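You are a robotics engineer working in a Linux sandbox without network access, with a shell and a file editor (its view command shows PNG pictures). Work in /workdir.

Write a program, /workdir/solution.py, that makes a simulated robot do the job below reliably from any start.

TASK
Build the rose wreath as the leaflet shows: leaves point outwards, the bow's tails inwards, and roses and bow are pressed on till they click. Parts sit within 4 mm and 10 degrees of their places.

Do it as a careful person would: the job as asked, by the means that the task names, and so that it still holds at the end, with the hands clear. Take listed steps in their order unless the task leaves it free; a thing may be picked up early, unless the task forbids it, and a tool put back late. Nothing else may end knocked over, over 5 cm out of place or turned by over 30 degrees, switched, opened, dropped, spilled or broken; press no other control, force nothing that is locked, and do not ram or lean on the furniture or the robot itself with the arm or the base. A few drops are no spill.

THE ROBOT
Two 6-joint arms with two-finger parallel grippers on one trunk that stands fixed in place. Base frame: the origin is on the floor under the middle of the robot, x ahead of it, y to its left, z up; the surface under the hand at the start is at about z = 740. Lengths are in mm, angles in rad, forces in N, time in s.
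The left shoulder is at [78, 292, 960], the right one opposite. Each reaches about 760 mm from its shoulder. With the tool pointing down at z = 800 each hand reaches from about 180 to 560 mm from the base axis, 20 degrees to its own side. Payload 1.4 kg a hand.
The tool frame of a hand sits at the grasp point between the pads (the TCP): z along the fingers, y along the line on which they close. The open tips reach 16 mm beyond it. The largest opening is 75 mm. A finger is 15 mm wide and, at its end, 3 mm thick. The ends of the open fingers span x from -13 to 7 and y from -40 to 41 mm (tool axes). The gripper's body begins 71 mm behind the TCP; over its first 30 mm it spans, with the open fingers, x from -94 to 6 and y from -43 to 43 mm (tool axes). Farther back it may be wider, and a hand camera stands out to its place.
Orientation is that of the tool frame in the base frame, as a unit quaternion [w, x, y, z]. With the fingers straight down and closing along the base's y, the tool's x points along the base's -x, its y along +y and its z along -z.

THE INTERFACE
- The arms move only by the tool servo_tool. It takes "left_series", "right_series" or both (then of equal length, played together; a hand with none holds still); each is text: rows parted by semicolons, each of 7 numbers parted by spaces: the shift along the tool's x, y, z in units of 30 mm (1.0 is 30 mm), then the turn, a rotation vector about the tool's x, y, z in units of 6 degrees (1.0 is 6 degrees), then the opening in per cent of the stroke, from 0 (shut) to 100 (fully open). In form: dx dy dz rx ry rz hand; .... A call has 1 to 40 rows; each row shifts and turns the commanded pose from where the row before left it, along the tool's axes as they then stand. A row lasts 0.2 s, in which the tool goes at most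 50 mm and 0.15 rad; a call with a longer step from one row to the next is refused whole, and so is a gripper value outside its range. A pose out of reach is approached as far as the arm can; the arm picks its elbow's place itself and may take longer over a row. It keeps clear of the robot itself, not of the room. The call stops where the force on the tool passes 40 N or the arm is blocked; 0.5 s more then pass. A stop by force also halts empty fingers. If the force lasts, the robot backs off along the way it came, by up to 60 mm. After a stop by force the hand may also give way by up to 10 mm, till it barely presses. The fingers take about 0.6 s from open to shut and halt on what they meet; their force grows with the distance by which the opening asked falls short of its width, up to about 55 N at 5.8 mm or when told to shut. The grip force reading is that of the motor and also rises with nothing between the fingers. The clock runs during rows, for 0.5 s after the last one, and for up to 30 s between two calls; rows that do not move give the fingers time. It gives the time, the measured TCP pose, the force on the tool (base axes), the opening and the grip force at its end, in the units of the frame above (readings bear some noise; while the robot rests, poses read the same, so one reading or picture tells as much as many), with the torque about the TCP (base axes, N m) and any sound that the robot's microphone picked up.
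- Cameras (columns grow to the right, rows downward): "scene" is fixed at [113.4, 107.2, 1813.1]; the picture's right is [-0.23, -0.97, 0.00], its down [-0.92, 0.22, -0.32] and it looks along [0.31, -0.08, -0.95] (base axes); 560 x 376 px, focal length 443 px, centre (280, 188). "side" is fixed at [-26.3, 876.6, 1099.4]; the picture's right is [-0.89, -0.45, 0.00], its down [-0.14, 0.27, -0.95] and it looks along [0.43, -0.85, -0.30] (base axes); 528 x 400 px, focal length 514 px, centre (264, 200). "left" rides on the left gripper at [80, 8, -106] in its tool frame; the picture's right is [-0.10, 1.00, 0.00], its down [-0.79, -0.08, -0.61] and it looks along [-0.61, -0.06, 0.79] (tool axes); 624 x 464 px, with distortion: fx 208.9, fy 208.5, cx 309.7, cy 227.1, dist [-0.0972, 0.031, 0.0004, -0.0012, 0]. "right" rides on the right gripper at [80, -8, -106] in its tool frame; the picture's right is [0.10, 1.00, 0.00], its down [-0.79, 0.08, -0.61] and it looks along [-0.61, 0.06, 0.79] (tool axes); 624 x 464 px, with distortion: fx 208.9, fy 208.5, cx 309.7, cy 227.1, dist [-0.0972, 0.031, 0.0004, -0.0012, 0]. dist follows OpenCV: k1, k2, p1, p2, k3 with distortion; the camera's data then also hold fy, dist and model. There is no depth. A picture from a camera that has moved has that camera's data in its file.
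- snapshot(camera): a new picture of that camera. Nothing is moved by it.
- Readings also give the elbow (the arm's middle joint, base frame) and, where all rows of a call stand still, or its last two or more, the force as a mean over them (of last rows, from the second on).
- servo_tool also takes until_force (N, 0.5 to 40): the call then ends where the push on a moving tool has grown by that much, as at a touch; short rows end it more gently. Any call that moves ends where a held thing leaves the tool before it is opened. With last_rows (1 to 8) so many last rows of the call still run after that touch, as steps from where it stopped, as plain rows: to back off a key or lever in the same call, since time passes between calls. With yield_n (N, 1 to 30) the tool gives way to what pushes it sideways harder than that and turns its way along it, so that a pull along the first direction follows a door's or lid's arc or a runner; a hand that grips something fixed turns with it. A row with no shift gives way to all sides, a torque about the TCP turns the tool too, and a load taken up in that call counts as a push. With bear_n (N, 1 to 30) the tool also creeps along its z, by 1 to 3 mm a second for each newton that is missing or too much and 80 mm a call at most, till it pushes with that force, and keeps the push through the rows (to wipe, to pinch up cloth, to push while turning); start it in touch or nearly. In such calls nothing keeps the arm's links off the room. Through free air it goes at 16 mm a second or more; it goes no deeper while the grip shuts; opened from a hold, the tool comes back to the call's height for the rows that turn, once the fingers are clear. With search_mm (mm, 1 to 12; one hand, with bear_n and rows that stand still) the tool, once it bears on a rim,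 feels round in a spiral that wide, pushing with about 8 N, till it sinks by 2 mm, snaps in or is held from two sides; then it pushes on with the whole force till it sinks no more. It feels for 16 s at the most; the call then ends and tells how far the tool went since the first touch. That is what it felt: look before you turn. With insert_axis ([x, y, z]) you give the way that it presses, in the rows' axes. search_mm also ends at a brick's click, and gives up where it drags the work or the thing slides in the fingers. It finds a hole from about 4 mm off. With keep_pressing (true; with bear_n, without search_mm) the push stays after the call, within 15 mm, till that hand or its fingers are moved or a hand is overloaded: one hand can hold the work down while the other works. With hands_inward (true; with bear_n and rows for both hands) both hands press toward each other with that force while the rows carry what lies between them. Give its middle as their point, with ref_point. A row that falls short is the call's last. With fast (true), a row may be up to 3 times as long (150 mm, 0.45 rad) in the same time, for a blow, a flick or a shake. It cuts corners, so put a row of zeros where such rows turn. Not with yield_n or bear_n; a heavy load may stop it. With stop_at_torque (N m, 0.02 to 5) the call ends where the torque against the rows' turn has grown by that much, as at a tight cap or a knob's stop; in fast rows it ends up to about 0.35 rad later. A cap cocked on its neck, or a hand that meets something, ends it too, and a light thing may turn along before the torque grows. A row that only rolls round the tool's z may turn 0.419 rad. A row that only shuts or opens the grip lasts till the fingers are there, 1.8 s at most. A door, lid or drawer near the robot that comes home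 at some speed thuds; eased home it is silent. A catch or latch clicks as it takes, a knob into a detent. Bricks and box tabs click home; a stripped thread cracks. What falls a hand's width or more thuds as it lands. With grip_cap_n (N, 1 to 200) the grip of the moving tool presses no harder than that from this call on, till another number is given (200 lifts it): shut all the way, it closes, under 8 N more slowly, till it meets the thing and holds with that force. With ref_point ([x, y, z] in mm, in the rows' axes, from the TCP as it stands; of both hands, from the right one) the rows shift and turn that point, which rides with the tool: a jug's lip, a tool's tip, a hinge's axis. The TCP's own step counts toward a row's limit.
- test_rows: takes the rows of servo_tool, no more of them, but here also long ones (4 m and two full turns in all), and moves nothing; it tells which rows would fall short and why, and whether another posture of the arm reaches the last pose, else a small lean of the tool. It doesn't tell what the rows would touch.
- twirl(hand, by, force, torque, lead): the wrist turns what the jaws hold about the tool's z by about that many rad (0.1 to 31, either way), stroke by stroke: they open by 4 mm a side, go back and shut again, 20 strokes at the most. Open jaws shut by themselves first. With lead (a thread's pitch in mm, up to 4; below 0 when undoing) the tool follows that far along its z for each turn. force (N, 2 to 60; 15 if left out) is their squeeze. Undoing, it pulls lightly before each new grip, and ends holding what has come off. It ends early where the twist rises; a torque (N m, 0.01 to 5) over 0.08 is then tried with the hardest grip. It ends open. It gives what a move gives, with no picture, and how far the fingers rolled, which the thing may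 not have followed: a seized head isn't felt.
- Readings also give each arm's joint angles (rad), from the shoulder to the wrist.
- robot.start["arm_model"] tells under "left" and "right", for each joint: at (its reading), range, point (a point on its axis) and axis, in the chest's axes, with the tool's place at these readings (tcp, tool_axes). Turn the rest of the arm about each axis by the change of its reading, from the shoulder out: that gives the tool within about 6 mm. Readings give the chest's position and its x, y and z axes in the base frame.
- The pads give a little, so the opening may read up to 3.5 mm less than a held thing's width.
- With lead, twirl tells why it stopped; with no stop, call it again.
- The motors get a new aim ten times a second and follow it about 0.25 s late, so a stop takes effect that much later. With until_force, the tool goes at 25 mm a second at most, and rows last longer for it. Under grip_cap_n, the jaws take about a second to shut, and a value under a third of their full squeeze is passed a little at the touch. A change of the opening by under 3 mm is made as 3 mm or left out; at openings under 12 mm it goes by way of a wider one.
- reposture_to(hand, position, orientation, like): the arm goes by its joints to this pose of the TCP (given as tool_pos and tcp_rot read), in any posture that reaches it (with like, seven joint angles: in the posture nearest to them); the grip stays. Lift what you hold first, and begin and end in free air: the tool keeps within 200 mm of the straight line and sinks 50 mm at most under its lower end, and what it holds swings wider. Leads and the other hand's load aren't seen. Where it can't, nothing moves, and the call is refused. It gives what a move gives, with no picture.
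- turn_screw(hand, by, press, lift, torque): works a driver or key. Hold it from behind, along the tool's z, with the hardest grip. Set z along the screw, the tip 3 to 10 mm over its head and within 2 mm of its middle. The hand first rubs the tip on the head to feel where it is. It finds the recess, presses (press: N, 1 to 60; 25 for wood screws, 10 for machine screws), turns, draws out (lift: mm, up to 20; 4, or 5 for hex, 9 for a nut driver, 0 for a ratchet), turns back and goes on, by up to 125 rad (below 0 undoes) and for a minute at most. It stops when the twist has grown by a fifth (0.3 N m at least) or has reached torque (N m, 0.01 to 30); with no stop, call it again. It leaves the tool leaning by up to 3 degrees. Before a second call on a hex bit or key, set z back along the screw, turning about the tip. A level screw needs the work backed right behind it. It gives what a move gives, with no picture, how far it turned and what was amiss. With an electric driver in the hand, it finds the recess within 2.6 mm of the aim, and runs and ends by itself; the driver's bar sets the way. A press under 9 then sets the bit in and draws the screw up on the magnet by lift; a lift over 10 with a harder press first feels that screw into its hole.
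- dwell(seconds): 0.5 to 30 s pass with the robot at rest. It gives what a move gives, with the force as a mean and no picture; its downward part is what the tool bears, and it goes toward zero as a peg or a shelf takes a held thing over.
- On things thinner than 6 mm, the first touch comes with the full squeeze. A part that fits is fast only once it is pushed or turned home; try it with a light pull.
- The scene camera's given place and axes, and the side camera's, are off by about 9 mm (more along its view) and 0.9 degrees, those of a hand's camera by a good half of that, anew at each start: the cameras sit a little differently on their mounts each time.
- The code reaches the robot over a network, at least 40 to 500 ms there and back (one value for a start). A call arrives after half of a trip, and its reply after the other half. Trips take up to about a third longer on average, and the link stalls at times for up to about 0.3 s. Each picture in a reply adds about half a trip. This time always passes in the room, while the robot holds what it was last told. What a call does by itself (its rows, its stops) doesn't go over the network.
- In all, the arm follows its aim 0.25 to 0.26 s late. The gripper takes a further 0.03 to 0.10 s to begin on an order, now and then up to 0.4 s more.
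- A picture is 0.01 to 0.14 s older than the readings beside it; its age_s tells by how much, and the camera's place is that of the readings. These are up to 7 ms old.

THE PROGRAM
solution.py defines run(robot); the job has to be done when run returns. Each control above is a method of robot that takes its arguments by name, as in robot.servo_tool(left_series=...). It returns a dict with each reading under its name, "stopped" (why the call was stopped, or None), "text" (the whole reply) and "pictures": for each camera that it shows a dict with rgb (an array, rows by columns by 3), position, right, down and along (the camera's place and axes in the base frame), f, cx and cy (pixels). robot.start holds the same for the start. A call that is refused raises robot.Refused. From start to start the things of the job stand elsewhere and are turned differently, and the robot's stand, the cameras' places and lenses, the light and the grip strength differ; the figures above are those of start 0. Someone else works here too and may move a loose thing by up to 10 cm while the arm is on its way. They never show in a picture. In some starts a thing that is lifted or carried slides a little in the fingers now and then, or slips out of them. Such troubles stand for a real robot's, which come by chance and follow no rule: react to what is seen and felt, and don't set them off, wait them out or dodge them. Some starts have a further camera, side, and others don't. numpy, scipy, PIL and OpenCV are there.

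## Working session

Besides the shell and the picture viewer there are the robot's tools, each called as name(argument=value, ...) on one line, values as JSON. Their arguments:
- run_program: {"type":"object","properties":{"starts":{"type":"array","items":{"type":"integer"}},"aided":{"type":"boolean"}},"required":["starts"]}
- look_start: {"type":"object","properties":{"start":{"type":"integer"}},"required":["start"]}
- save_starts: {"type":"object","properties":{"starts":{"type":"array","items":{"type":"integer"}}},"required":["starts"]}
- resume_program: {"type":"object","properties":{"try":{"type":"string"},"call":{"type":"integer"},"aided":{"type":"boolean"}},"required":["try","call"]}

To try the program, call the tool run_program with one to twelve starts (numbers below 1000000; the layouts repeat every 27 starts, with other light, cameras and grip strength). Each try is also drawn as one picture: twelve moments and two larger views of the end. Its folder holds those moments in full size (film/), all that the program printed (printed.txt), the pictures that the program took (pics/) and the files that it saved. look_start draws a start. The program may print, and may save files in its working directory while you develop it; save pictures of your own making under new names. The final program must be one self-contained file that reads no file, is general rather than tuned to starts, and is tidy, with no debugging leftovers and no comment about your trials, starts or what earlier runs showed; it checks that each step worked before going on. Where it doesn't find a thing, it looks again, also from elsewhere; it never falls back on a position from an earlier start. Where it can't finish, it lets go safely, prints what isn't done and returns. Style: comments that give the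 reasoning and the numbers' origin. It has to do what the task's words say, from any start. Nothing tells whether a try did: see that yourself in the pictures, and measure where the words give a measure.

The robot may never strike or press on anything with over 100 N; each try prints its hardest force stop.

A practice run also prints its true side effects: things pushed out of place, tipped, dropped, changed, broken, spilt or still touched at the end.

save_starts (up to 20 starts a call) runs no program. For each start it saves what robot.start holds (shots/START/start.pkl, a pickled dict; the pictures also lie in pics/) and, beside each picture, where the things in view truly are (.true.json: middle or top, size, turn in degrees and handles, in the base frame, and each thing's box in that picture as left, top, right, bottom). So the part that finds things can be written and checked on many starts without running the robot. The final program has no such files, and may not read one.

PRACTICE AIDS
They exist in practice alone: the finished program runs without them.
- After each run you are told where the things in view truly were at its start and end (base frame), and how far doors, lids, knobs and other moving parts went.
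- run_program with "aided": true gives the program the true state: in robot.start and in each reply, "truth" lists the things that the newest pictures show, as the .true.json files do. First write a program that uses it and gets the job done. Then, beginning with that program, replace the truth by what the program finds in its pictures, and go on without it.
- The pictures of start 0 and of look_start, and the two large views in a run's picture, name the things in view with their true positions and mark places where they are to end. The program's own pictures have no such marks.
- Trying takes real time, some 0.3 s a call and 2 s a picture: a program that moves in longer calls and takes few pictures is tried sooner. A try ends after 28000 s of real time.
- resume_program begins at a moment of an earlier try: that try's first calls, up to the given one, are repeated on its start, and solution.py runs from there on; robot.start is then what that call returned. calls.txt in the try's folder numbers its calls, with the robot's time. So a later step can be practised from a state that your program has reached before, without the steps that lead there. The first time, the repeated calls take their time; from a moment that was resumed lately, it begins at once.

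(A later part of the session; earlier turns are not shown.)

```bash
cd /workdir && cat src/j_fitting.py src/i_wreath.py
```

```text
# ---------------------------------------------------------------- fitting one part

def slip(arm, size):
    """The covariance of a held part's move: it mostly slides between the pads, or turns about the line on which they close."""
    M = freedoms(arm.tool @ pose(None, [0, 0, 8]), apply(arm.tool @ arm.hold, arm.load.shape.middle))
    return M @ loose([size, size / 2, size], np.array([0.03, 0.06, 0.03]) * size) @ M.T


def held_pose(arm, views):
    """The held part's guess; if it is not where it was in the fingers, other poses are tried."""
    shape, expected, best = arm.load.shape, arm.tool @ arm.anchor, None
    for attempt, move in enumerate(np.random.default_rng().multivariate_normal(np.zeros(6), slip(arm, 4.5), 30)):
        T = nudge(expected, move, apply(expected, shape.middle)) if attempt else arm.tool @ arm.hold
        guess = Guess(shape, T, slip(arm, 4 if attempt else 1.5), views, expected=expected)
        fit([guess], ROUGH)
        guess.worth = guess.share * guess.met.sum() * (1 if attempt else 1.25)  # a slip needs clear evidence
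        best = max(best or guess, guess, key=lambda each: each.worth)
        if attempt in (0, 10, 20) and best.best_share > (0.6 if attempt == 0 else 0.5):
            break
    say("    held", attempt, twist(arm.tool @ arm.hold, best.T, apply(best.T, shape.middle)) / ([1] * 3 + [DEG] * 3), best.met.round(), best.shown.round())  #DEV
    mark(views, "held %.2f" % best.share, (arm.load.kind, best.T))  #DEV
    return best


def screened(ways, point, screens):
    """For each direction, whether one of some points stands in the way of seeing a point from there."""
    rays = screens - point
    grazing = np.sqrt(np.maximum((rays ** 2).sum(1) - 4.5 ** 2, 0))  # for a line of sight that passes 4.5 mm beside
    return np.concatenate([(some @ rays.T > grazing).any(1) for some in batches(ways, 300)])


def offsets(count, spacing):
    """Aims for one attempt after another: the middle twice, then a spiral round it."""
    numbers = np.maximum(np.arange(count) - 1, 0)
    return spacing * np.sqrt(numbers)[:, None] * np.c_[np.cos(2.4 * numbers), np.sin(2.4 * numbers), 0 * numbers]


def leaf_tilt(side, share=1.0):
    """A leaf goes in with its blades raised and one side down, so that a corner of its tab leads."""
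    return rot_y(-20 * DEG * share) @ rot_x(20 * DEG * share * side)


class Fitting:
    """Brings a held part into its seat.  The arm can place it to a millimetre or so, which the fits only just allow;
    so both cameras measure it against the ring before each attempt, and its depth afterwards tells whether it went in."""

    def __init__(self, wreath, arm, seat):
        self.wreath, self.bench, self.arm, self.seat = wreath, wreath.bench, arm, seat
        self.part, self.witness = arm.load, None

    @property
    def now(self):
        return self.arm.tool @ self.arm.hold

    def go(self, T, within=None, step=4.0, touching=False):
        self.arm.go(T @ inv(self.arm.hold), within, step, touching)

    def arrive(self, T, points):
        """Carry the part to a pose over its seat, and have the other hand's camera watch some points of it from the side."""
        bench, arm, shape = self.bench, self.arm, self.part.shape
        bench.travel(arm, T @ inv(arm.hold))
        body = shape.sparse[np.linalg.norm(shape.sparse[:, None] - points, axis=2).min(1) > 16]
        screens = np.vstack([apply(T, body), apply(arm.tool, hand_shape(round(arm.width)).sparse)])
        watched, seated = apply(T, points), apply(self.wreath.place(self.seat), points)
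        own = unit((arm.tool @ arm.eye)[:3, 3] - seated.mean(0))

        def wish(ways):
            return 2.5 * ((ways @ own) ** 2 + np.abs(ways[:, 2] - 0.5) + 2 * np.mean([screened(ways, point, screens) for point in watched], 0))

        with contextlib.suppress(Trouble):  # one camera will do if it must
            self.witness = bench.stand(np.vstack([seated + 8 * UP, seated + 28 * UP]), wish, [bench.other(arm)], (215, 265, 320, 390))
        say("   witness", *(np.round(x, 1) for x in (bench.last if self.witness else [])), "own", own)  #DEV
        self.gauge(1.5, ROUGH)
        arm.anchor = arm.hold

    def views(self):
        return [self.bench.snap(arm) for arm in (self.witness, self.arm) if arm]

    def gauge(self, doubt=0.7, reaches=FINE):
        """Measure the ring, and the part in the fingers, where it may have slid from its anchor by so many mm.

        Were the anchor moved each time, the part would creep along whichever way the pictures tell the least of."""
        arm, views, place = self.arm, self.views(), self.wreath.place(self.seat)
        guess = self.wreath.measure(views, self.part, self.now, slip(arm, doubt), reaches, arm.tool @ arm.anchor)
        if gap(place, self.wreath.place(self.seat))[0] > 20:
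            raise Trouble("the wreath has been moved")
        slipped = guess.surprise > 3.5
        if guess.best_share < 0.45:
            T = held_pose(arm, guess.views).T
            slipped = gap(T, guess.T)[0] > 2
            guess = self.wreath.measure(views, self.part, T, slip(arm, 1.5), ROUGH) if slipped else guess
        if guess.best_share < 0.3:
            raise Trouble("the %s is not seen in the fingers" % NAMES[self.part.kind])
        arm.hold = inv(arm.tool) @ guess.T
        say("      off anchor", twist(arm.tool @ arm.anchor, guess.T, guess.pivot) / ([1] * 3 + [DEG] * 3), "%.1f" % guess.surprise, slipped)  #DEV
        if slipped:
            arm.anchor = arm.hold

    def lower(self, target, point, above, below):
        """Sink a point of the part through its place in a pose, from some mm above to some mm below; target gives that pose."""
        arm = self.arm

        def miss():
            """Sideways from the way down, and in height."""
            way, offset = arm.swoop(apply(self.now, point)), apply(self.now, point) - apply(target(), point)
            return np.linalg.norm(offset - way * offset[2] / way[2]), offset[2]

        def start(height):
            way = arm.swoop(apply(target(), point))
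            return shifted(target(), way * height / way[2]) @ inv(arm.hold)

        arm.go(start(above + 1), 1.2, 4)
        self.gauge()
        arm.go(start(above), 0.6, 4, done=lambda: miss()[0] < 0.45 and -0.8 < miss()[1] - above < 2 and arm.near(start(above), 2))
        say("   over %.1f %.1f" % miss())  #DEV
        arm.sink(apply(self.now, point), miss()[1] + below)

    # ---- arcs

    def arc_pose(self, heights, pinned, offset):
        """The pose with its two joints at these heights over their places, one of them exactly over its own."""
        place, neighbours = self.wreath.place(self.seat), self.wreath.neighbours(self.seat.quarter)
        ends = {way: (neighbours[way].T @ JOINTS[-way] if way in neighbours else place @ JOINTS[way])[:3, 3] + heights[way] * UP for way in JOINTS}
        chord, own = unit(ends[1] - ends[-1]), (JOINTS[1] - JOINTS[-1])[:3, 3]
        R = rot_z(np.arctan2(chord[1], chord[0])) @ rot_y(-np.arcsin(chord[2])) @ rot_z(-np.arctan2(own[1], own[0]))
        return pose(R, ends[pinned] + offset - R @ JOINTS[pinned][:3, 3])

    def join_arc(self):
        """Lower the arc half way into one joint after the other, then right down.  An end that waits is kept clear by a tilt."""
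        ways = waiting = list(self.wreath.neighbours(self.seat.quarter))
        joint = lambda way: self.wreath.neighbours(self.seat.quarter)[way].T @ JOINTS[-way]
        height = lambda way: (self.now @ JOINTS[way] - joint(way))[2, 3] - RING_TOP
        self.arrive(shifted(self.wreath.place(self.seat), 28 * UP), np.array([JOINTS[way][:3, 3] + RING_TOP * UP for way in ways]))
        for offset in offsets(5 + 4 * len(ways), 0.6):
            way = waiting[0]
            offset = offset - 0.5 * way * joint(way)[:3, 1]  # the dovetail is chamfered, but the arcs' ends are not
            heights = {way: RING_TOP - 0.5, -way: RING_TOP + (8 if -way in waiting else -8 if -way in ways else -0.5)}
            self.lower(lambda: self.arc_pose(heights, way, offset), JOINTS[way][:3, 3], 2.7, 5.3)
            self.gauge(1.0, ROUGH)
            say("   arc down", way, offset[:2], *[(inv(joint(w)) @ self.now @ JOINTS[w])[:3, 3] for w in ways], self.arm.force)  #DEV
            if -3.3 < height(way) < -1.6:  # on top of its neighbour it stays higher than this
                self.arm.sink((self.now @ JOINTS[way])[:3, 3], 4)
                self.gauge(1.0, ROUGH)
                say("   arc more", *[(inv(joint(w)) @ self.now @ JOINTS[w])[:3, 3] for w in ways], self.arm.force)  #DEV
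            waiting = [each for each in ways if height(each) > -3.3]
            if not waiting:
                return self.go(self.arc_pose({-1: -1, 1: -1}, way, 0), step=2, touching=True)
        raise Trouble("the arc does not go into its joint")

    # ---- leaves

    def plant_leaf(self, side):
        """The tab has only half a millimetre of play.  Tilted, its lowest corner finds the slot from 1.5 mm off,
        slides down into the slot's own corner and sinks by 3 mm; only then is it raised upright."""
        arm, mirror = self.arm, np.array([1, side, 1])
        corner, slot_corner = np.array([-1.2, -2.95 * side, -TAB]), np.array([-1.75, -3.55 * side, 0])

        def at(x, y, z, share=1.0):
            R = leaf_tilt(side, share)
            return self.wreath.place(self.seat) @ pose(R, slot_corner + mirror * [x, y, z] - R @ corner)

        def where():
            return (apply(inv(self.wreath.place(self.seat)) @ self.now, corner) - slot_corner) * mirror

        def push(force, *poses, onset=-1.0):
            """More than some 4 N would turn the leaf in the fingers; much more than 1 N sideways would drag it out again."""
            path = np.vstack([line(A @ inv(arm.hold), B @ inv(arm.hold), 0.8) for A, B in zip((self.now,) + poses, poses)])
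            strain = arm.strain(apply(self.now, corner), self.wreath.place(self.seat)[:3, :3] @ (mirror * force))
            arm.follow(arm.posture(path) + np.outer(ramp(np.arange(1, len(path) + 1) / len(path), onset, onset + 0.5), strain), touching=True)
            self.gauge(1.0, ROUGH)
            say("   leaf", force, where())  #DEV
            return where()

        self.arrive(at(2, 3.6, 18), np.array([[0, 0, -8.0], [0, 0, -2]]))
        for aim in offsets(10, 0.8) + [1.5, 2.1, -0.5]:
            self.lower(lambda: at(*aim), corner, 3, 3)
            x, y, z = where()
            say("   leaf over", aim[:2], where())  #DEV
            for force in (0.45, 0.8, 1.2):
                if -2.6 < z < 0.2 + 2 * (force < 0.5) and -1 < x < 3.8:
                    x, y, z = push([-0.45, -force, -1.8], at(x - 0.5, y - 1.5, z - 1.5))
            if z < -1.5:
                x, y, z = push([-0.2, -0.2, -2], *(at(x - 0.25 * k, y - 0.25 * k, z - 0.7 * k, 1 - k / 3) for k in (1, 2, 3)))
            for force in (1, 1.5, 2, 2.5):
                if -9 < z < -3:
                    x, y, z = push([0, 0, -force], at(x, y, -TAB - 1, 0), onset=0.5)
            if z < -7:
                return
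            self.go(shifted(self.now, (5 - z) * UP))
        raise Trouble("the leaf does not go into its slot")

    # ---- roses and bow

    def press_on(self, T):
        """Set the socket on the peg, where it sinks to a detent 2 mm short of home, and press till it clicks."""
        host = self.wreath.arcs[self.seat.quarter]
        local = inv(host.T) @ T
        at = lambda offset: shifted(host.T @ local, offset)
        height = lambda: (self.now - at(0))[2, 3]
        self.arrive(at(40 * UP), np.array([[0, 0, 3.0]]))  # from this height the hand's own camera still sees the peg
        self.arm.clicked = False
        for offset in offsets(10, 0.8):
            self.lower(lambda: at(offset + 6.5 * UP), np.zeros(3), 3.5, 4.5)
            say("   peg down", offset[:2], (self.now - at(0))[:3, 3], self.arm.force)  #DEV
            if 4.5 < height() < 6:  # on top of the peg it stays at 7 mm; this may be the socket's mouth
                self.arm.press(self.now[:3, 3], (6,))
                say("   peg pushed", (self.now - at(0))[:3, 3])  #DEV
            if height() <= 4.5:
                self.arm.press(self.now[:3, 3], (8, 14, 20, 26, 32))
            if self.arm.clicked:
                return
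        raise Trouble("the %s does not click on" % NAMES[self.part.kind])
# ---------------------------------------------------------------- the wreath

# The leaves' tips reach to 133 mm from the ring's middle; more is cleared, as the ring slides while it is built.
WREATH_RADIUS, PLACE_RADIUS = 135.0, 146.0
# The middles of the dovetail (towards the quarter before) and of the socket (towards the next one), on an arc.
# A joint can be pulled 2 mm apart; they coincide when it is half way.
JOINTS = {way: pose(rot_z(45 * way * DEG), [*polar(RING_MID, 45 * way, 0.5 * way - 6), 0]) for way in (-1, 1)}
JOINT_PLAY = loose([0.4, 0.7, 0.3], [0.01, 0.01, 0.02])


class Seat:
    """Where one part belongs: its quarter of the ring, counted anticlockwise from the loop, and its pose on that arc."""

    def __init__(self, kind, quarter, radius=None, degrees=0.0):
        self.kind, self.quarter, self.degrees, self.part = kind, quarter, degrees, None
        self.local = np.eye(4) if radius is None else pose(rot_z(degrees * DEG), [*polar(radius, degrees), RING_TOP])


def leaflet():
    """The leaflet's steps.  A leaf's x points outwards; so does the bow's, which turns its tails inwards."""
    plain = (1, 2, 3)
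    return {"the looped arc": [Seat("looped", 0)],
            "the two side arcs": [Seat("plain", 1), Seat("plain", 3)],
            "the last arc": [Seat("plain", 2)],
            "the five leaves": [Seat("leaf", 0, SLOT_RADIUS, angle) for angle in SLOTS["looped"]]
            + [Seat("leaf", quarter, SLOT_RADIUS) for quarter in plain],
            "the orange roses": [Seat("orange", quarter, RING_MID, PEGS["plain"][0]) for quarter in plain],
            "the white roses": [Seat("white", quarter, RING_MID, PEGS["plain"][1]) for quarter in plain],
            "the bow": [Seat("bow", 0, RING_MID)]}


def flattened(T):
    return lying([*T[:2, 3], heading_of(T)])


def sharp_edged(points):
    """On a dressed arc, the petals' outline is less exact than the rest."""
    return np.where(points[:, 2] > PEG_TOP + 0.1, 0.3, 1)


def distances(part, places):
    """How near a part comes to each of some places on the table."""
    return np.linalg.norm(apply(part.T, part.shape.sparse)[:, None, :2] - places, axis=2).min(0)


class Wreath:
    """What has been built so far, and where it lies."""

    def __init__(self, bench):
        self.bench, self.steps, self.site = bench, leaflet(), None
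        self.seats = sum(self.steps.values(), [])

    @property
    def arcs(self):
        return {seat.quarter: seat.part for seat in self.seats if seat.part and seat.kind in ARCS}

    @property
    def frame(self):
        return self.arcs[0].T if self.arcs else self.site

    def undone(self):
        return [name for name, seats in self.steps.items() if not all(seat.part for seat in seats)]

    def neighbours(self, quarter):
        return {way: self.arcs[(quarter + way) % 4] for way in (-1, 1) if (quarter + way) % 4 in self.arcs}

    def place(self, seat):
        """A seat's pose; that of an arc follows from its neighbours."""
        if seat.kind not in ARCS and seat.quarter in self.arcs:
            return self.arcs[seat.quarter].T @ seat.local
        options = [arc.T @ JOINTS[-way] @ inv(JOINTS[way]) for way, arc in self.neighbours(seat.quarter).items()]
        options = options or [self.frame @ pose(rot_z(seat.quarter * np.pi / 2))]
        return between(options[0], options[-1], 0.5) @ seat.local

    def holds(self, seat, T):
        """Whether a part with this pose sits in a seat, with some of the allowed 4 mm and 10 degrees to spare."""
        middle, place = pose(None, SHAPES[seat.kind].middle), self.place(seat)
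        if seat.kind == "looped":  # it may lie anywhere near the place that was chosen
            return gap(T, flattened(T))[1] < 3 * DEG and abs((T @ middle)[2, 3] - TABLE - middle[2, 3]) < 3.2 and gap(T, place)[0] < 12
        distance, angle = gap(T @ middle, place @ middle)
        say("    holds", seat.kind, seat.quarter, (inv(place @ middle) @ T @ middle)[:3, 3], rotvec((inv(place) @ T)[:3, :3]) / DEG)  #DEV
        return distance < 3.2 and (tilt_of(T) if seat.kind in ROSES else angle) < 8 * DEG

    def fill(self, seat, part):
        T = part.T
        seat.part, part.seat, part.host = part, seat, None if seat.kind in ARCS else self.arcs[seat.quarter]
        part.T = flattened(T) if seat.kind in ARCS else T

    def empty(self, seat):
        part, T = seat.part, seat.part.T
        seat.part = part.seat = part.host = None
        part.T = T

    def choose_site(self):
        """A place between the boards, well within both arms' reach, from which few parts have to be cleared away."""
        boards = self.bench.calibration.boards
        places = grid(np.arange(350, boards[:, 0].mean() + 70, 6), np.arange(boards[1, 1], boards[0, 1], 6))
        # An arm serves all seats well from up to 440 mm, and not at all from 500 mm; a finger at the ring's outside needs 119 mm.
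        stretches = np.sort(np.maximum(cdist(places, [arm.kin.foot for arm in self.bench.arms]) - 430, 0), 1)
        costs = stretches @ [0.2, 0.04] + 0.5 * np.maximum(119 - self.bench.ground.room(places, TABLE), 0)
        for part in self.bench.parts:
            costs += (part.kind != "looped") * (distances(part, places) < PLACE_RADIUS) * (1 + 2 * part.setbacks)
        self.site = lying([*places[costs.argmin()], 0])

    def fit_ring(self, views, part, T, spread, reaches, expected):
        """Fit a part and the arcs together; gives the part's guess, the arcs' poses and the share of their outline that is found.

        The last camera is taken as exact, so that everything comes out as that arm reckons, whatever its small errors."""
        bench, middle = self.bench, self.frame[:3, 3]
        arcs = {quarter: arc for quarter, arc in self.arcs.items() if arc is not part}
        roses = [seat for seat in self.seats if seat.kind in ROSES and seat.part not in (None, part)]
        views = [view.behind(bench.around(middle, part, *arcs.values(), *(seat.part for seat in roses), radius=240)) for view in views]
        ring = [(dressed(arc.kind, tuple((seat.kind, seat.degrees) for seat in roses if seat.quarter == quarter)), arc.T) for quarter, arc in arcs.items()]
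        # One arc on another makes no edge to go by.
        hiding = ring if part.kind in ARCS else [(seat.part.shape, seat.part.T) for seat in roses]
        guesses = [Guess(part.shape, T, spread, [view.behind(hiding) for view in views], expected=expected)]
        for number, (shape, known) in enumerate(ring):
            others = [view.behind([(part.shape, T)] + ring[:number] + ring[number + 1:]) for view in views]
            guesses.append(Guess(shape, flattened(known), loose([4, 4, 1.5], [0.005, 0.005, 0.04]), others, middle, sharp_edged))
        numbers = {quarter: number + 1 for number, quarter in enumerate(arcs)}
        ties = [(numbers[k], numbers[(k + 1) % 4], JOINTS[1], JOINTS[-1], JOINT_PLAY) for k in numbers if (k + 1) % 4 in numbers]
        fit(guesses, reaches, [loose(2, 0.004)] * (len(views) - 1) + [loose(0.01, 1e-5)], ties)
        share = sum(guess.met.sum() for guess in guesses[1:]) / max(sum(guess.shown.sum() for guess in guesses[1:]), 10) if arcs else 1
        moved = [twist(arc.T, guess.T, arc.middle)[[0, 1, 2]].round(1) for arc, guess in zip(arcs.values(), guesses[1:])]  #DEV
        say("    measure", (twist(T, guesses[0].T, apply(T, part.shape.middle)) / ([1] * 3 + [DEG] * 3)), guesses[0].met.round(), guesses[0].shown.round(), "ring %.2f" % share, *moved)  #DEV
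        mark(guesses[0].views, "measure", (part.kind, guesses[0].T), *[(arc.kind, guess.T) for arc, guess in zip(arcs.values(), guesses[1:])])  #DEV
        return guesses[0], {arc: guess.T for arc, guess in zip(arcs.values(), guesses[1:])}, share

    def shift(self, poses, move=np.eye(4)):
        for arc, T in poses.items():
            arc.T = move @ T

    def measure(self, views, part, T, spread, reaches, expected=None):
        """Measure a part against the ring, and bring the ring up to date, also where it has slid as a whole."""
        best, known = self.fit_ring(views, part, T, spread, reaches, expected), {arc: arc.T for arc in self.arcs.values()}
        if best[2] < 0.5:
            for move in self.slides([view.behind([(part.shape, T)]) for view in views]):
                self.shift(known, move)
                best = max(best, self.fit_ring(views, part, T, spread, ROUGH, expected), key=lambda fitted: fitted[2])
            self.shift(known)
        if best[2] < 0.4:
            raise Trouble("the wreath is not seen")
        self.shift(best[1])
        return best[0]

    def slides(self, views):
        """Moves that the wreath may have made, going by its colours; these tell little of its turn."""
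        middle, rng = self.frame[:3, 3], np.random.default_rng()
        best, spread = np.zeros((1, 3)), np.array([50, 50, 0.2])
        for blur in (8, 5, 3, 1.5, 0):
            trials = best[rng.integers(len(best), size=1500)] + rng.normal(size=(1500, 3)) * spread
            R = Rotation.from_rotvec(np.outer(trials[:, 2], UP)).as_matrix()
            moves = stack(R, middle - R @ middle + trials * [1, 1, 0])
            scores = sum(cover(seat.part.shape, views, middle, blur)(moves @ seat.part.T) for seat in self.seats if seat.part)
            best, spread = trials[np.argsort(0.2 * np.abs(trials[:, 2]) - scores)[:10]], spread / 2.5
        return [nudge(np.eye(4), np.r_[best[0, :2], 0, 0, 0, best[0, 2] + turn * DEG], middle) for turn in (0, -5, 5, -10, 10)]

    def confirm(self, seat, part, views):
        """Whether some pictures show a part in a seat; the first fit may only serve to find the ring."""
        for _ in range(2):
            guess = self.measure(views, part, self.place(seat), loose(2, 0.06), ROUGH)
            if guess.best_share > 0.35 and self.holds(seat, guess.T):
                part.T = flattened(guess.T) if part.kind in ARCS else guess.T
                return True
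        return False
```

```bash
cd /workdir && cat src/k_build.py
```

```text
# ---------------------------------------------------------------- the job

def is_there(guess):
    """Whether a picture bears a guess out, by its edges or else its colours, or shows too little of it to tell."""
    return guess.share > 0.35 or guess.shown.sum() < 40 or cover(guess.shape, guess.views, guess.pivot, 0)(guess.T[None])[0] > 0.6


class Builder:
    """Always works on the leaflet's first unfinished step, one move at a time, from what is known just then."""

    def __init__(self, robot):
        self.bench = Bench(robot)
        self.wreath = Wreath(self.bench)
        self.part = self.origin = None  # the part last handled, and the tool's pose where it was picked up
        self.obstacle = None  # a part that keeps the fingers from another one
        self.mishaps = 0  # with the part that is now in the fingers
        self.step = None  # the leaflet's step that is to be checked once it is done

    def loose_parts(self):
        return [part for part in self.bench.parts if not part.seat]

    def in_the_way(self, part):
        radius = WREATH_RADIUS if self.wreath.arcs else PLACE_RADIUS
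        return part is self.obstacle or distances(part, self.wreath.frame[None, :2, 3])[0] < radius and part.setbacks < 4

    # ---- planning

    def ways(self, part):
        """All the ways to fit a part: the seat, a leaf's low side, and the poses to go through."""
        seats = [seat for seat in self.wreath.seats if seat.kind == part.kind and not seat.part]
        step = next(seats for seats in self.wreath.steps.values() if any(seat.kind == part.kind and not seat.part for seat in seats))
        places = [(seat, self.wreath.place(seat)) for seat in seats if seat in step]
        if part.kind == "looped":  # any heading will do at which the loop lies on the table
            turned = np.array([places[0][1] @ pose(rot_z(angle * DEG)) for angle in range(0, 360, 15)])
            return [(seats[0], 0, [T]) for T in turned[self.bench.ground.clears(turned, part.shape.sparse, 14, -1)]]
        if part.kind == "leaf":
            tab = pose(None, [0, 0, -TAB])
            return [(seat, side, [T @ pose(leaf_tilt(side)) @ inv(tab), T]) for seat, T in places for side in (-1, 1)]
        return [(seat, 0, [T]) for seat, T in places]

    def planner(self, part, direct):
        bench, middle = self.bench, self.wreath.frame[:3, 3]
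        heights, boards = bench.heights(part), bench.calibration.boards
        reserved = Heights(heights.top.copy(), heights.table)
        reserved.top[reserved.within(middle, PLACE_RADIUS + 6)] = TABLE + 50
        # Parts are put down on, between or just behind the boards, where nothing else is kept.
        places = grid(boards[:, 0].mean() + np.arange(-130, 231, 12), np.arange(boards[1, 1] - 110, boards[0, 1] + 110, 12))
        room = np.maximum(reserved.room(places, TABLE), reserved.room(places, BOARD_TOP))
        size = np.ptp(part.shape.sparse[:, :2], axis=0).max() / 2
        costs = np.where(room > min(size + 4, 40), ramp(room, size + 35, size) + np.linalg.norm(places - middle[:2], axis=1) / 400, np.inf)
        if part is self.obstacle:
            costs[np.linalg.norm(places - part.middle[:2], axis=1) < 100] = np.inf
        spots = []
        while len(spots) < 14 and np.isfinite(costs.min()):
            spots.append([*places[costs.argmin()], costs.min()])
            costs[np.linalg.norm(places - spots[-1][:2], axis=1) < 65] = np.inf
        # Both arms reach the inside of the ring, so an upright part can change hands there.
        if direct and len(self.wreath.arcs) == 4 and part.T[2, 2] > 0.7:
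            reserved = Heights(np.where(reserved.within(middle, RING_IN), heights.top, reserved.top), heights.table)
            spots.append([*middle[:2], 1.2])
        spots, ways = np.reshape(spots, (-1, 3)), self.ways(part)
        spots[:, 2] += 1.5 * (cdist(spots[:, :2], np.reshape(part.stops, (-1, 2))) < 45).sum(1)  # lest it goes round in circles
        return ways, Planner(bench.arms, part, np.array([way[2] for way in ways]), direct, heights, reserved, spots)

    # ---- taking and leaving

    def approach(self, arm, part, T):
        """Bring the tool to a pose at a part.  A last picture on the way in corrects both poses; gives it and the tool's."""
        bench = self.bench
        bench.travel(arm, T @ pose(None, [0, 0, -APPROACH]))
        view = bench.snap(arm)
        guess = Guess(part.shape, part.T, loose(1.5, 0.015), [view.behind(bench.around(part.middle, part))])
        fit([guess], ROUGH)
        say("    before", twist(part.T, guess.T, part.middle)[:3], guess.met.round(), guess.shown.round(), "%.2f" % cover(part.shape, guess.views, part.middle, 0)(guess.T[None])[0])  #DEV
        mark(guess.views, "before", (part.kind, guess.T))  #DEV
        # If it has been found again after a miss, this picture is at fault: a leaf may show edge on, or shine.
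        seen, was_missed = is_there(guess), part.missed
        part.missed = not seen and not was_missed
        if part.missed:
            raise Trouble("the %s may have been moved" % NAMES[part.kind])
        if seen:
            T, part.T = guess.T @ inv(part.T) @ T, guess.T
        arm.go(T @ pose(None, [0, 0, -APPROACH / 2]), 2.5, step=10)
        arm.go(T, 1.5, step=6)
        return view, T

    def push(self, part, arm, T, move):
        """Shove a part with shut fingers.  The joints' friction takes a stroke off its line by up to 5 mm;
        so the stroke is first begun in the air, and then aimed against the error that shows there."""
        arm.opening = 0
        part.pushes += 1
        over = T @ pose(None, [0, 0, -APPROACH])
        self.bench.travel(arm, shifted(over, -14 * unit(move)))
        trim = arm.stroke(arm.tool, over, 0)
        _, T = self.approach(arm, part, T)
        # The tips brush the table with about 1 N, lest they pass over a blade; a board they would drag along.
        T = shifted(T, -3.5 * UP * (self.bench.ground.under(apply(T, [0, 0, 16]) + np.outer(np.linspace(0, 1, 12), move), 8) < TABLE + 1).all())
        for done in range(3):
            say("    stroke", trim * 1000, (arm.tool - T)[:3, 3] - move * done / 3)  #DEV
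            trim = 0.3 * trim + 0.7 * arm.stroke(shifted(T, move * done / 3), shifted(T, move * (done + 1) / 3), trim)
            if not arm.near(shifted(T, move * (done + 1) / 3), 10):  # something holds the fingers up
                break
            mark([self.bench.snap(arm)], "push", (part.kind, part.T))  #DEV
        part.T = shifted(part.T, unit(move) * max((arm.tool - T)[:3, 3] @ unit(move) - 15, 0))
        arm.go(arm.tool @ pose(None, [0, 0, -APPROACH]), step=8)

    def pick(self, arm, part, grasp, T):
        bench, grasps = self.bench, grasps_of(part.kind)
        arm.opening = grasps.needs[grasp] / 0.75
        view, T = self.approach(arm, part, T)
        self.origin, lay = T, part.T
        miss = (inv(arm.tool) @ T)[:3, 3] * [1, 0, 1]  # the closing fingers take out the rest
        arm.grip(0)
        say("    width", arm.width, grasps.widths[grasp], (inv(T) @ arm.tool)[:3, 3], miss)  #DEV
        arm.hold = arm.anchor = shifted(inv(grasps.held[grasp].astype(float)), miss)
        arm.load, arm.grasp, self.mishaps = part, grasp, 0
        if abs(arm.width + 1 - grasps.widths[grasp]) < 5:  # the pads give a little
            if not slotted(part.shape, part.T) or self.draw_out(arm, view):
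                arm.go(bench.raised(arm, arm.tool, T[2, 3] + 30), step=8)
                held = held_pose(arm, [bench.snap(arm)])
                if is_there(held):
                    arm.hold = arm.anchor = inv(arm.tool) @ held.T
                if is_there(held) or arm.width > 1.5 and not grasps.fits[grasp]:  # held by one blade, a leaf may show edge on
                    return
                arm.go(shifted(T, UP), step=6)
        part.failed.add((arm.side, grasps.grip[grasp]))
        self.release(arm)
        part.T = lay
        raise Trouble("the %s was not gripped well" % NAMES[part.kind])

    def draw_out(self, arm, before):
        """Draw a leaf out of a slot.  It leans there as far as it can, so it is set upright first: jammed, it would lift the board."""
        leaf, boards = arm.tool @ arm.hold, self.bench.calibration.boards
        board = lying(boards[np.linalg.norm(boards[:, :2] - leaf[:2, 3], axis=1).argmin()])

        def in_place(view):
            guess = Guess(BOARD, board, loose(0.7, 0.003), [view.behind(self.bench.things())], trust=on_top)
            fit([guess], (2, 2))
            return guess.share

        for lean in (0, 0), (0, -2.5), (2.5, 0), (-2.5, 0), (0, 2.5):
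            R = rot_z(heading_of(leaf)) @ rot(np.r_[lean, 0] * DEG)
            upright = pose(R, apply(leaf, -TAB / 2 * UP) + R @ (TAB / 2 * UP)) @ inv(arm.hold)
            arm.go(upright, step=2, touching=True)
            arm.go(shifted(upright, (TAB + 3) * UP), step=2, touching=True)
            shares = in_place(before), in_place(self.bench.snap(arm))
            say("    drawn out", shares)  #DEV
            if shares[1] > 0.65 * shares[0] - 0.1:
                return True
            arm.go(upright, step=2, touching=True)
        return False

    def release(self, arm):
        part = arm.load
        part.T = arm.tool @ arm.hold
        arm.grip(max(grasps_of(part.kind).needs[arm.grasp], arm.width + 10))
        arm.load = None
        arm.go(arm.tool @ pose(None, [0, 0, -APPROACH]), step=8)

    def put_down(self, arm, T):
        self.bench.travel(arm, self.bench.raised(arm, T, T[2, 3] + 20))
        arm.go(shifted(T, 5 * UP), 2.5, step=8)
        arm.go(T, step=3, touching=True)
        self.release(arm)

    def fetch(self, kind, seats):
        """Choose a part, one that is in the way if there is any, look at it closely and pick it up."""
        wreath, parts = self.wreath, self.loose_parts()
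        parts = [part for part in parts if part.kind != kind and self.in_the_way(part)] or [part for part in parts if part.kind == kind]
        if not parts:
            self.part = None
            self.bench.hunt()
            if any(part.kind == kind for part in self.loose_parts()):
                return
            raise Trouble("no %s is found" % NAMES[kind])
        # The farthest part goes first, while there are the most seats to choose from.
        part = self.part = min(parts, key=lambda part: (part is not self.obstacle, part.setbacks // 2, part is not self.part, not self.in_the_way(part),
                                                        -np.linalg.norm(part.middle - wreath.frame[:3, 3])))
        say("FETCH", part.kind, part.middle, "tilt %.0f" % (tilt_of(part.T) / DEG))  #DEV
        near = [seat for seat in seats if seat.kind == part.kind and kind in ("plain", "leaf")
                and np.linalg.norm(apply(wreath.place(seat), part.shape.middle) - part.middle) < 40]
        views = self.bench.inspect(part, [wreath.place(seat) for seat in near])
        for seat in near:  # after a mishap it may be in its place all the same
            with contextlib.suppress(Trouble):
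                if wreath.confirm(seat, part, views):
                    return wreath.fill(seat, part)
        planner = self.planner(part, part.kind == kind)[1]
        cost, arm, grasp, T = planner.plan()
        # A part easily slips from an awkward grasp, so it is rather pushed to where it can be taken well.
        hopeless = arm is None or planner.easiest >= AWKWARD and (arm.side, planner.grasps.grip[grasp]) in part.failed
        poor = hopeless or planner.easiest >= AWKWARD and planner.grasps.costs[grasp] >= 4
        if poor and not slotted(part.shape, part.T) and part.pushes < 2 + hopeless * (1 + part.setbacks):
            outlook, *push = planner.push()
            say("  push %.1f" % outlook, "instead of %.1f" % cost, *([push[0].side, apply(push[1], [0, 0, 16]), push[2], push[1][:3, 2]] if push[0] else []))  #DEV
            if outlook < (np.inf if hopeless else 11):
                return self.push(part, *push)
        if arm is None:
            near = [each for each in self.loose_parts() if each is not part and distances(each, part.middle[None, :2])[0] < 110]
            self.obstacle = min(near, key=lambda each: distances(each, part.middle[None, :2])[0] + 30 * each.setbacks, default=None)
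            raise Trouble("no grasp for the %s" % NAMES[part.kind])
        say("  plan %.1f" % cost, arm.side, "grip", grasps_of(part.kind).grip[grasp], "cost %.1f" % grasps_of(part.kind).costs[grasp], "lean %.0f" % (180 - tilt_of(T) / DEG), "room %.2f" % arm.room(T), "at", part.middle)  #DEV
        self.pick(arm, part, grasp, T)

    def bring(self, arm, kind):
        """Fit the held part if it is due and can be fitted as it is held; else put it down where it can be taken better."""
        part, wreath = arm.load, self.wreath
        ways, planner = self.planner(part, part.kind == kind and self.mishaps < 2)
        cost, _, T, number = planner.deliver(arm, np.array([arm.grasp]), inv(arm.hold)[None], np.zeros(1))
        say("  BRING %.1f" % cost, "seat", None if number is None else (ways[number][0].quarter, ways[number][1]), *([] if T is None else [T[:3, 3], "lean %.0f" % (180 - tilt_of(T) / DEG), "room %.2f" % arm.room(T)]))  #DEV
        if not np.isfinite(cost) or self.mishaps > 3:
            self.put_down(arm, shifted(self.origin, UP))
            raise Trouble("no place for the %s" % NAMES[part.kind])
        self.obstacle = None
        if number is None:
            part.setbacks += 0.5
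            part.stops.append(apply(T @ arm.hold, part.shape.middle)[:2])
            if planner.grasps.costs[arm.grasp] >= AWKWARD:  # if it falls as it lay, something else is tried
                part.failed.add((arm.side, planner.grasps.grip[arm.grasp]))
            return self.put_down(arm, T)
        seat, side, _ = ways[number]
        if kind == "looped":
            wreath.site = T @ arm.hold
            self.put_down(arm, T)
            self.bench.inspect(part)
            if not wreath.holds(seat, part.T):
                raise Trouble("the looped arc does not lie flat in its place")
            return wreath.fill(seat, part)
        fitting = Fitting(wreath, arm, seat)
        part.failed.add((arm.side, grasps_of(kind).grip[arm.grasp]))  # only matters if it has to be taken again
        if kind == "plain":
            fitting.join_arc()
        elif kind == "leaf":
            fitting.plant_leaf(side)
        else:
            fitting.press_on(T @ arm.hold)
        part.T = fitting.now
        wreath.fill(seat, part)
        self.release(arm)
        self.check(seat, fitting.views())

    def check(self, seat, views):
        """Make sure of a seat.  A part that is not seen in it from any side is taken again, unless it has clicked on or carries others."""
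        wreath, part = self.wreath, seat.part
        if wreath.confirm(seat, part, views) or any(wreath.confirm(seat, part, self.bench.close_views(part.middle, count)) for count in (2, 3)):
            return
        if seat.kind in ("plain", "leaf") and not any(each.host is part for each in self.bench.parts):
            self.part = part
            wreath.empty(seat)
            raise Trouble("the %s does not sit in its place" % NAMES[seat.kind])
        print("In doubt: the %s on quarter %d." % (NAMES[seat.kind], seat.quarter))

    # ---- the whole

    def review(self):
        """Look the whole wreath over, since fitting one part may have disturbed another."""
        self.step = None
        for quarter, arc in self.wreath.arcs.items():
            views = self.bench.close_views(arc.middle)
            for seat in self.wreath.seats:
                if seat.quarter == quarter and seat.part and seat.kind != "looped":
                    self.check(seat, views)

    def recover(self):
        """Open a hand that has lost its part; that part is looked for below it."""
        for arm in self.bench.arms:
            if arm.dropped and arm.load:
                part, T = arm.load, arm.tool @ arm.hold
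                part.T = resting(part.shape, T[None, :3, :3], apply(T, part.shape.middle)[None, :2], self.bench.ground)[0]
                arm.load = None
                arm.grip(min(grasps_of(part.kind).needs[arm.grasp], 75))
                self.bench.inspect(part)
            arm.dropped = False

    def advance(self):
        """Make one move; tells whether there is more to do."""
        wreath = self.wreath
        self.recover()
        if self.step and self.step not in wreath.undone():
            self.review()
        if not wreath.undone():
            return False
        seats = [seat for seat in wreath.steps[wreath.undone()[0]] if not seat.part]
        holding = [arm for arm in self.bench.arms if arm.load]
        if holding:
            self.step = wreath.undone()[0] if wreath.arcs else None
            self.bring(holding[0], seats[0].kind)
        else:
            if not wreath.arcs:
                wreath.choose_site()
            self.fetch(seats[0].kind, seats)
        return True

    def survey(self):
        self.bench.recount(self.bench.calibrate())
        for _ in range(2):
            if self.bench.missing():
                self.bench.hunt()

    def build(self):
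        setbacks = 0
        while setbacks < 60 and not (self.part and self.part.setbacks > 16):
            checkpoint(self)  #DEV
            try:
                if not self.advance():
                    return
            except Trouble as trouble:
                print("Setback:", trouble)
                say("SETBACK", trouble)  #DEV
                setbacks, self.mishaps = setbacks + (1 if self.part else 10), self.mishaps + 1
                if self.part:
                    self.part.setbacks += 1

    def finish(self):
        """Let go of any part where it came from, and take both hands away."""
        for arm in self.bench.arms:
            with contextlib.suppress(Trouble):
                if arm.load:
                    self.put_down(arm, shifted(self.origin, UP))
        for arm in self.bench.arms:
            with contextlib.suppress(Trouble):
                self.bench.park(arm)
        print("Not done: " + ", ".join(self.wreath.undone()) + "." if self.wreath.undone() else "The wreath is built.")


def run(robot):
    builder = Builder(robot)
    try:
        builder.survey()
        builder.build()
    except (Trouble, robot.Refused) as trouble:
        print("Stopped:", trouble)
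    builder.finish()
```

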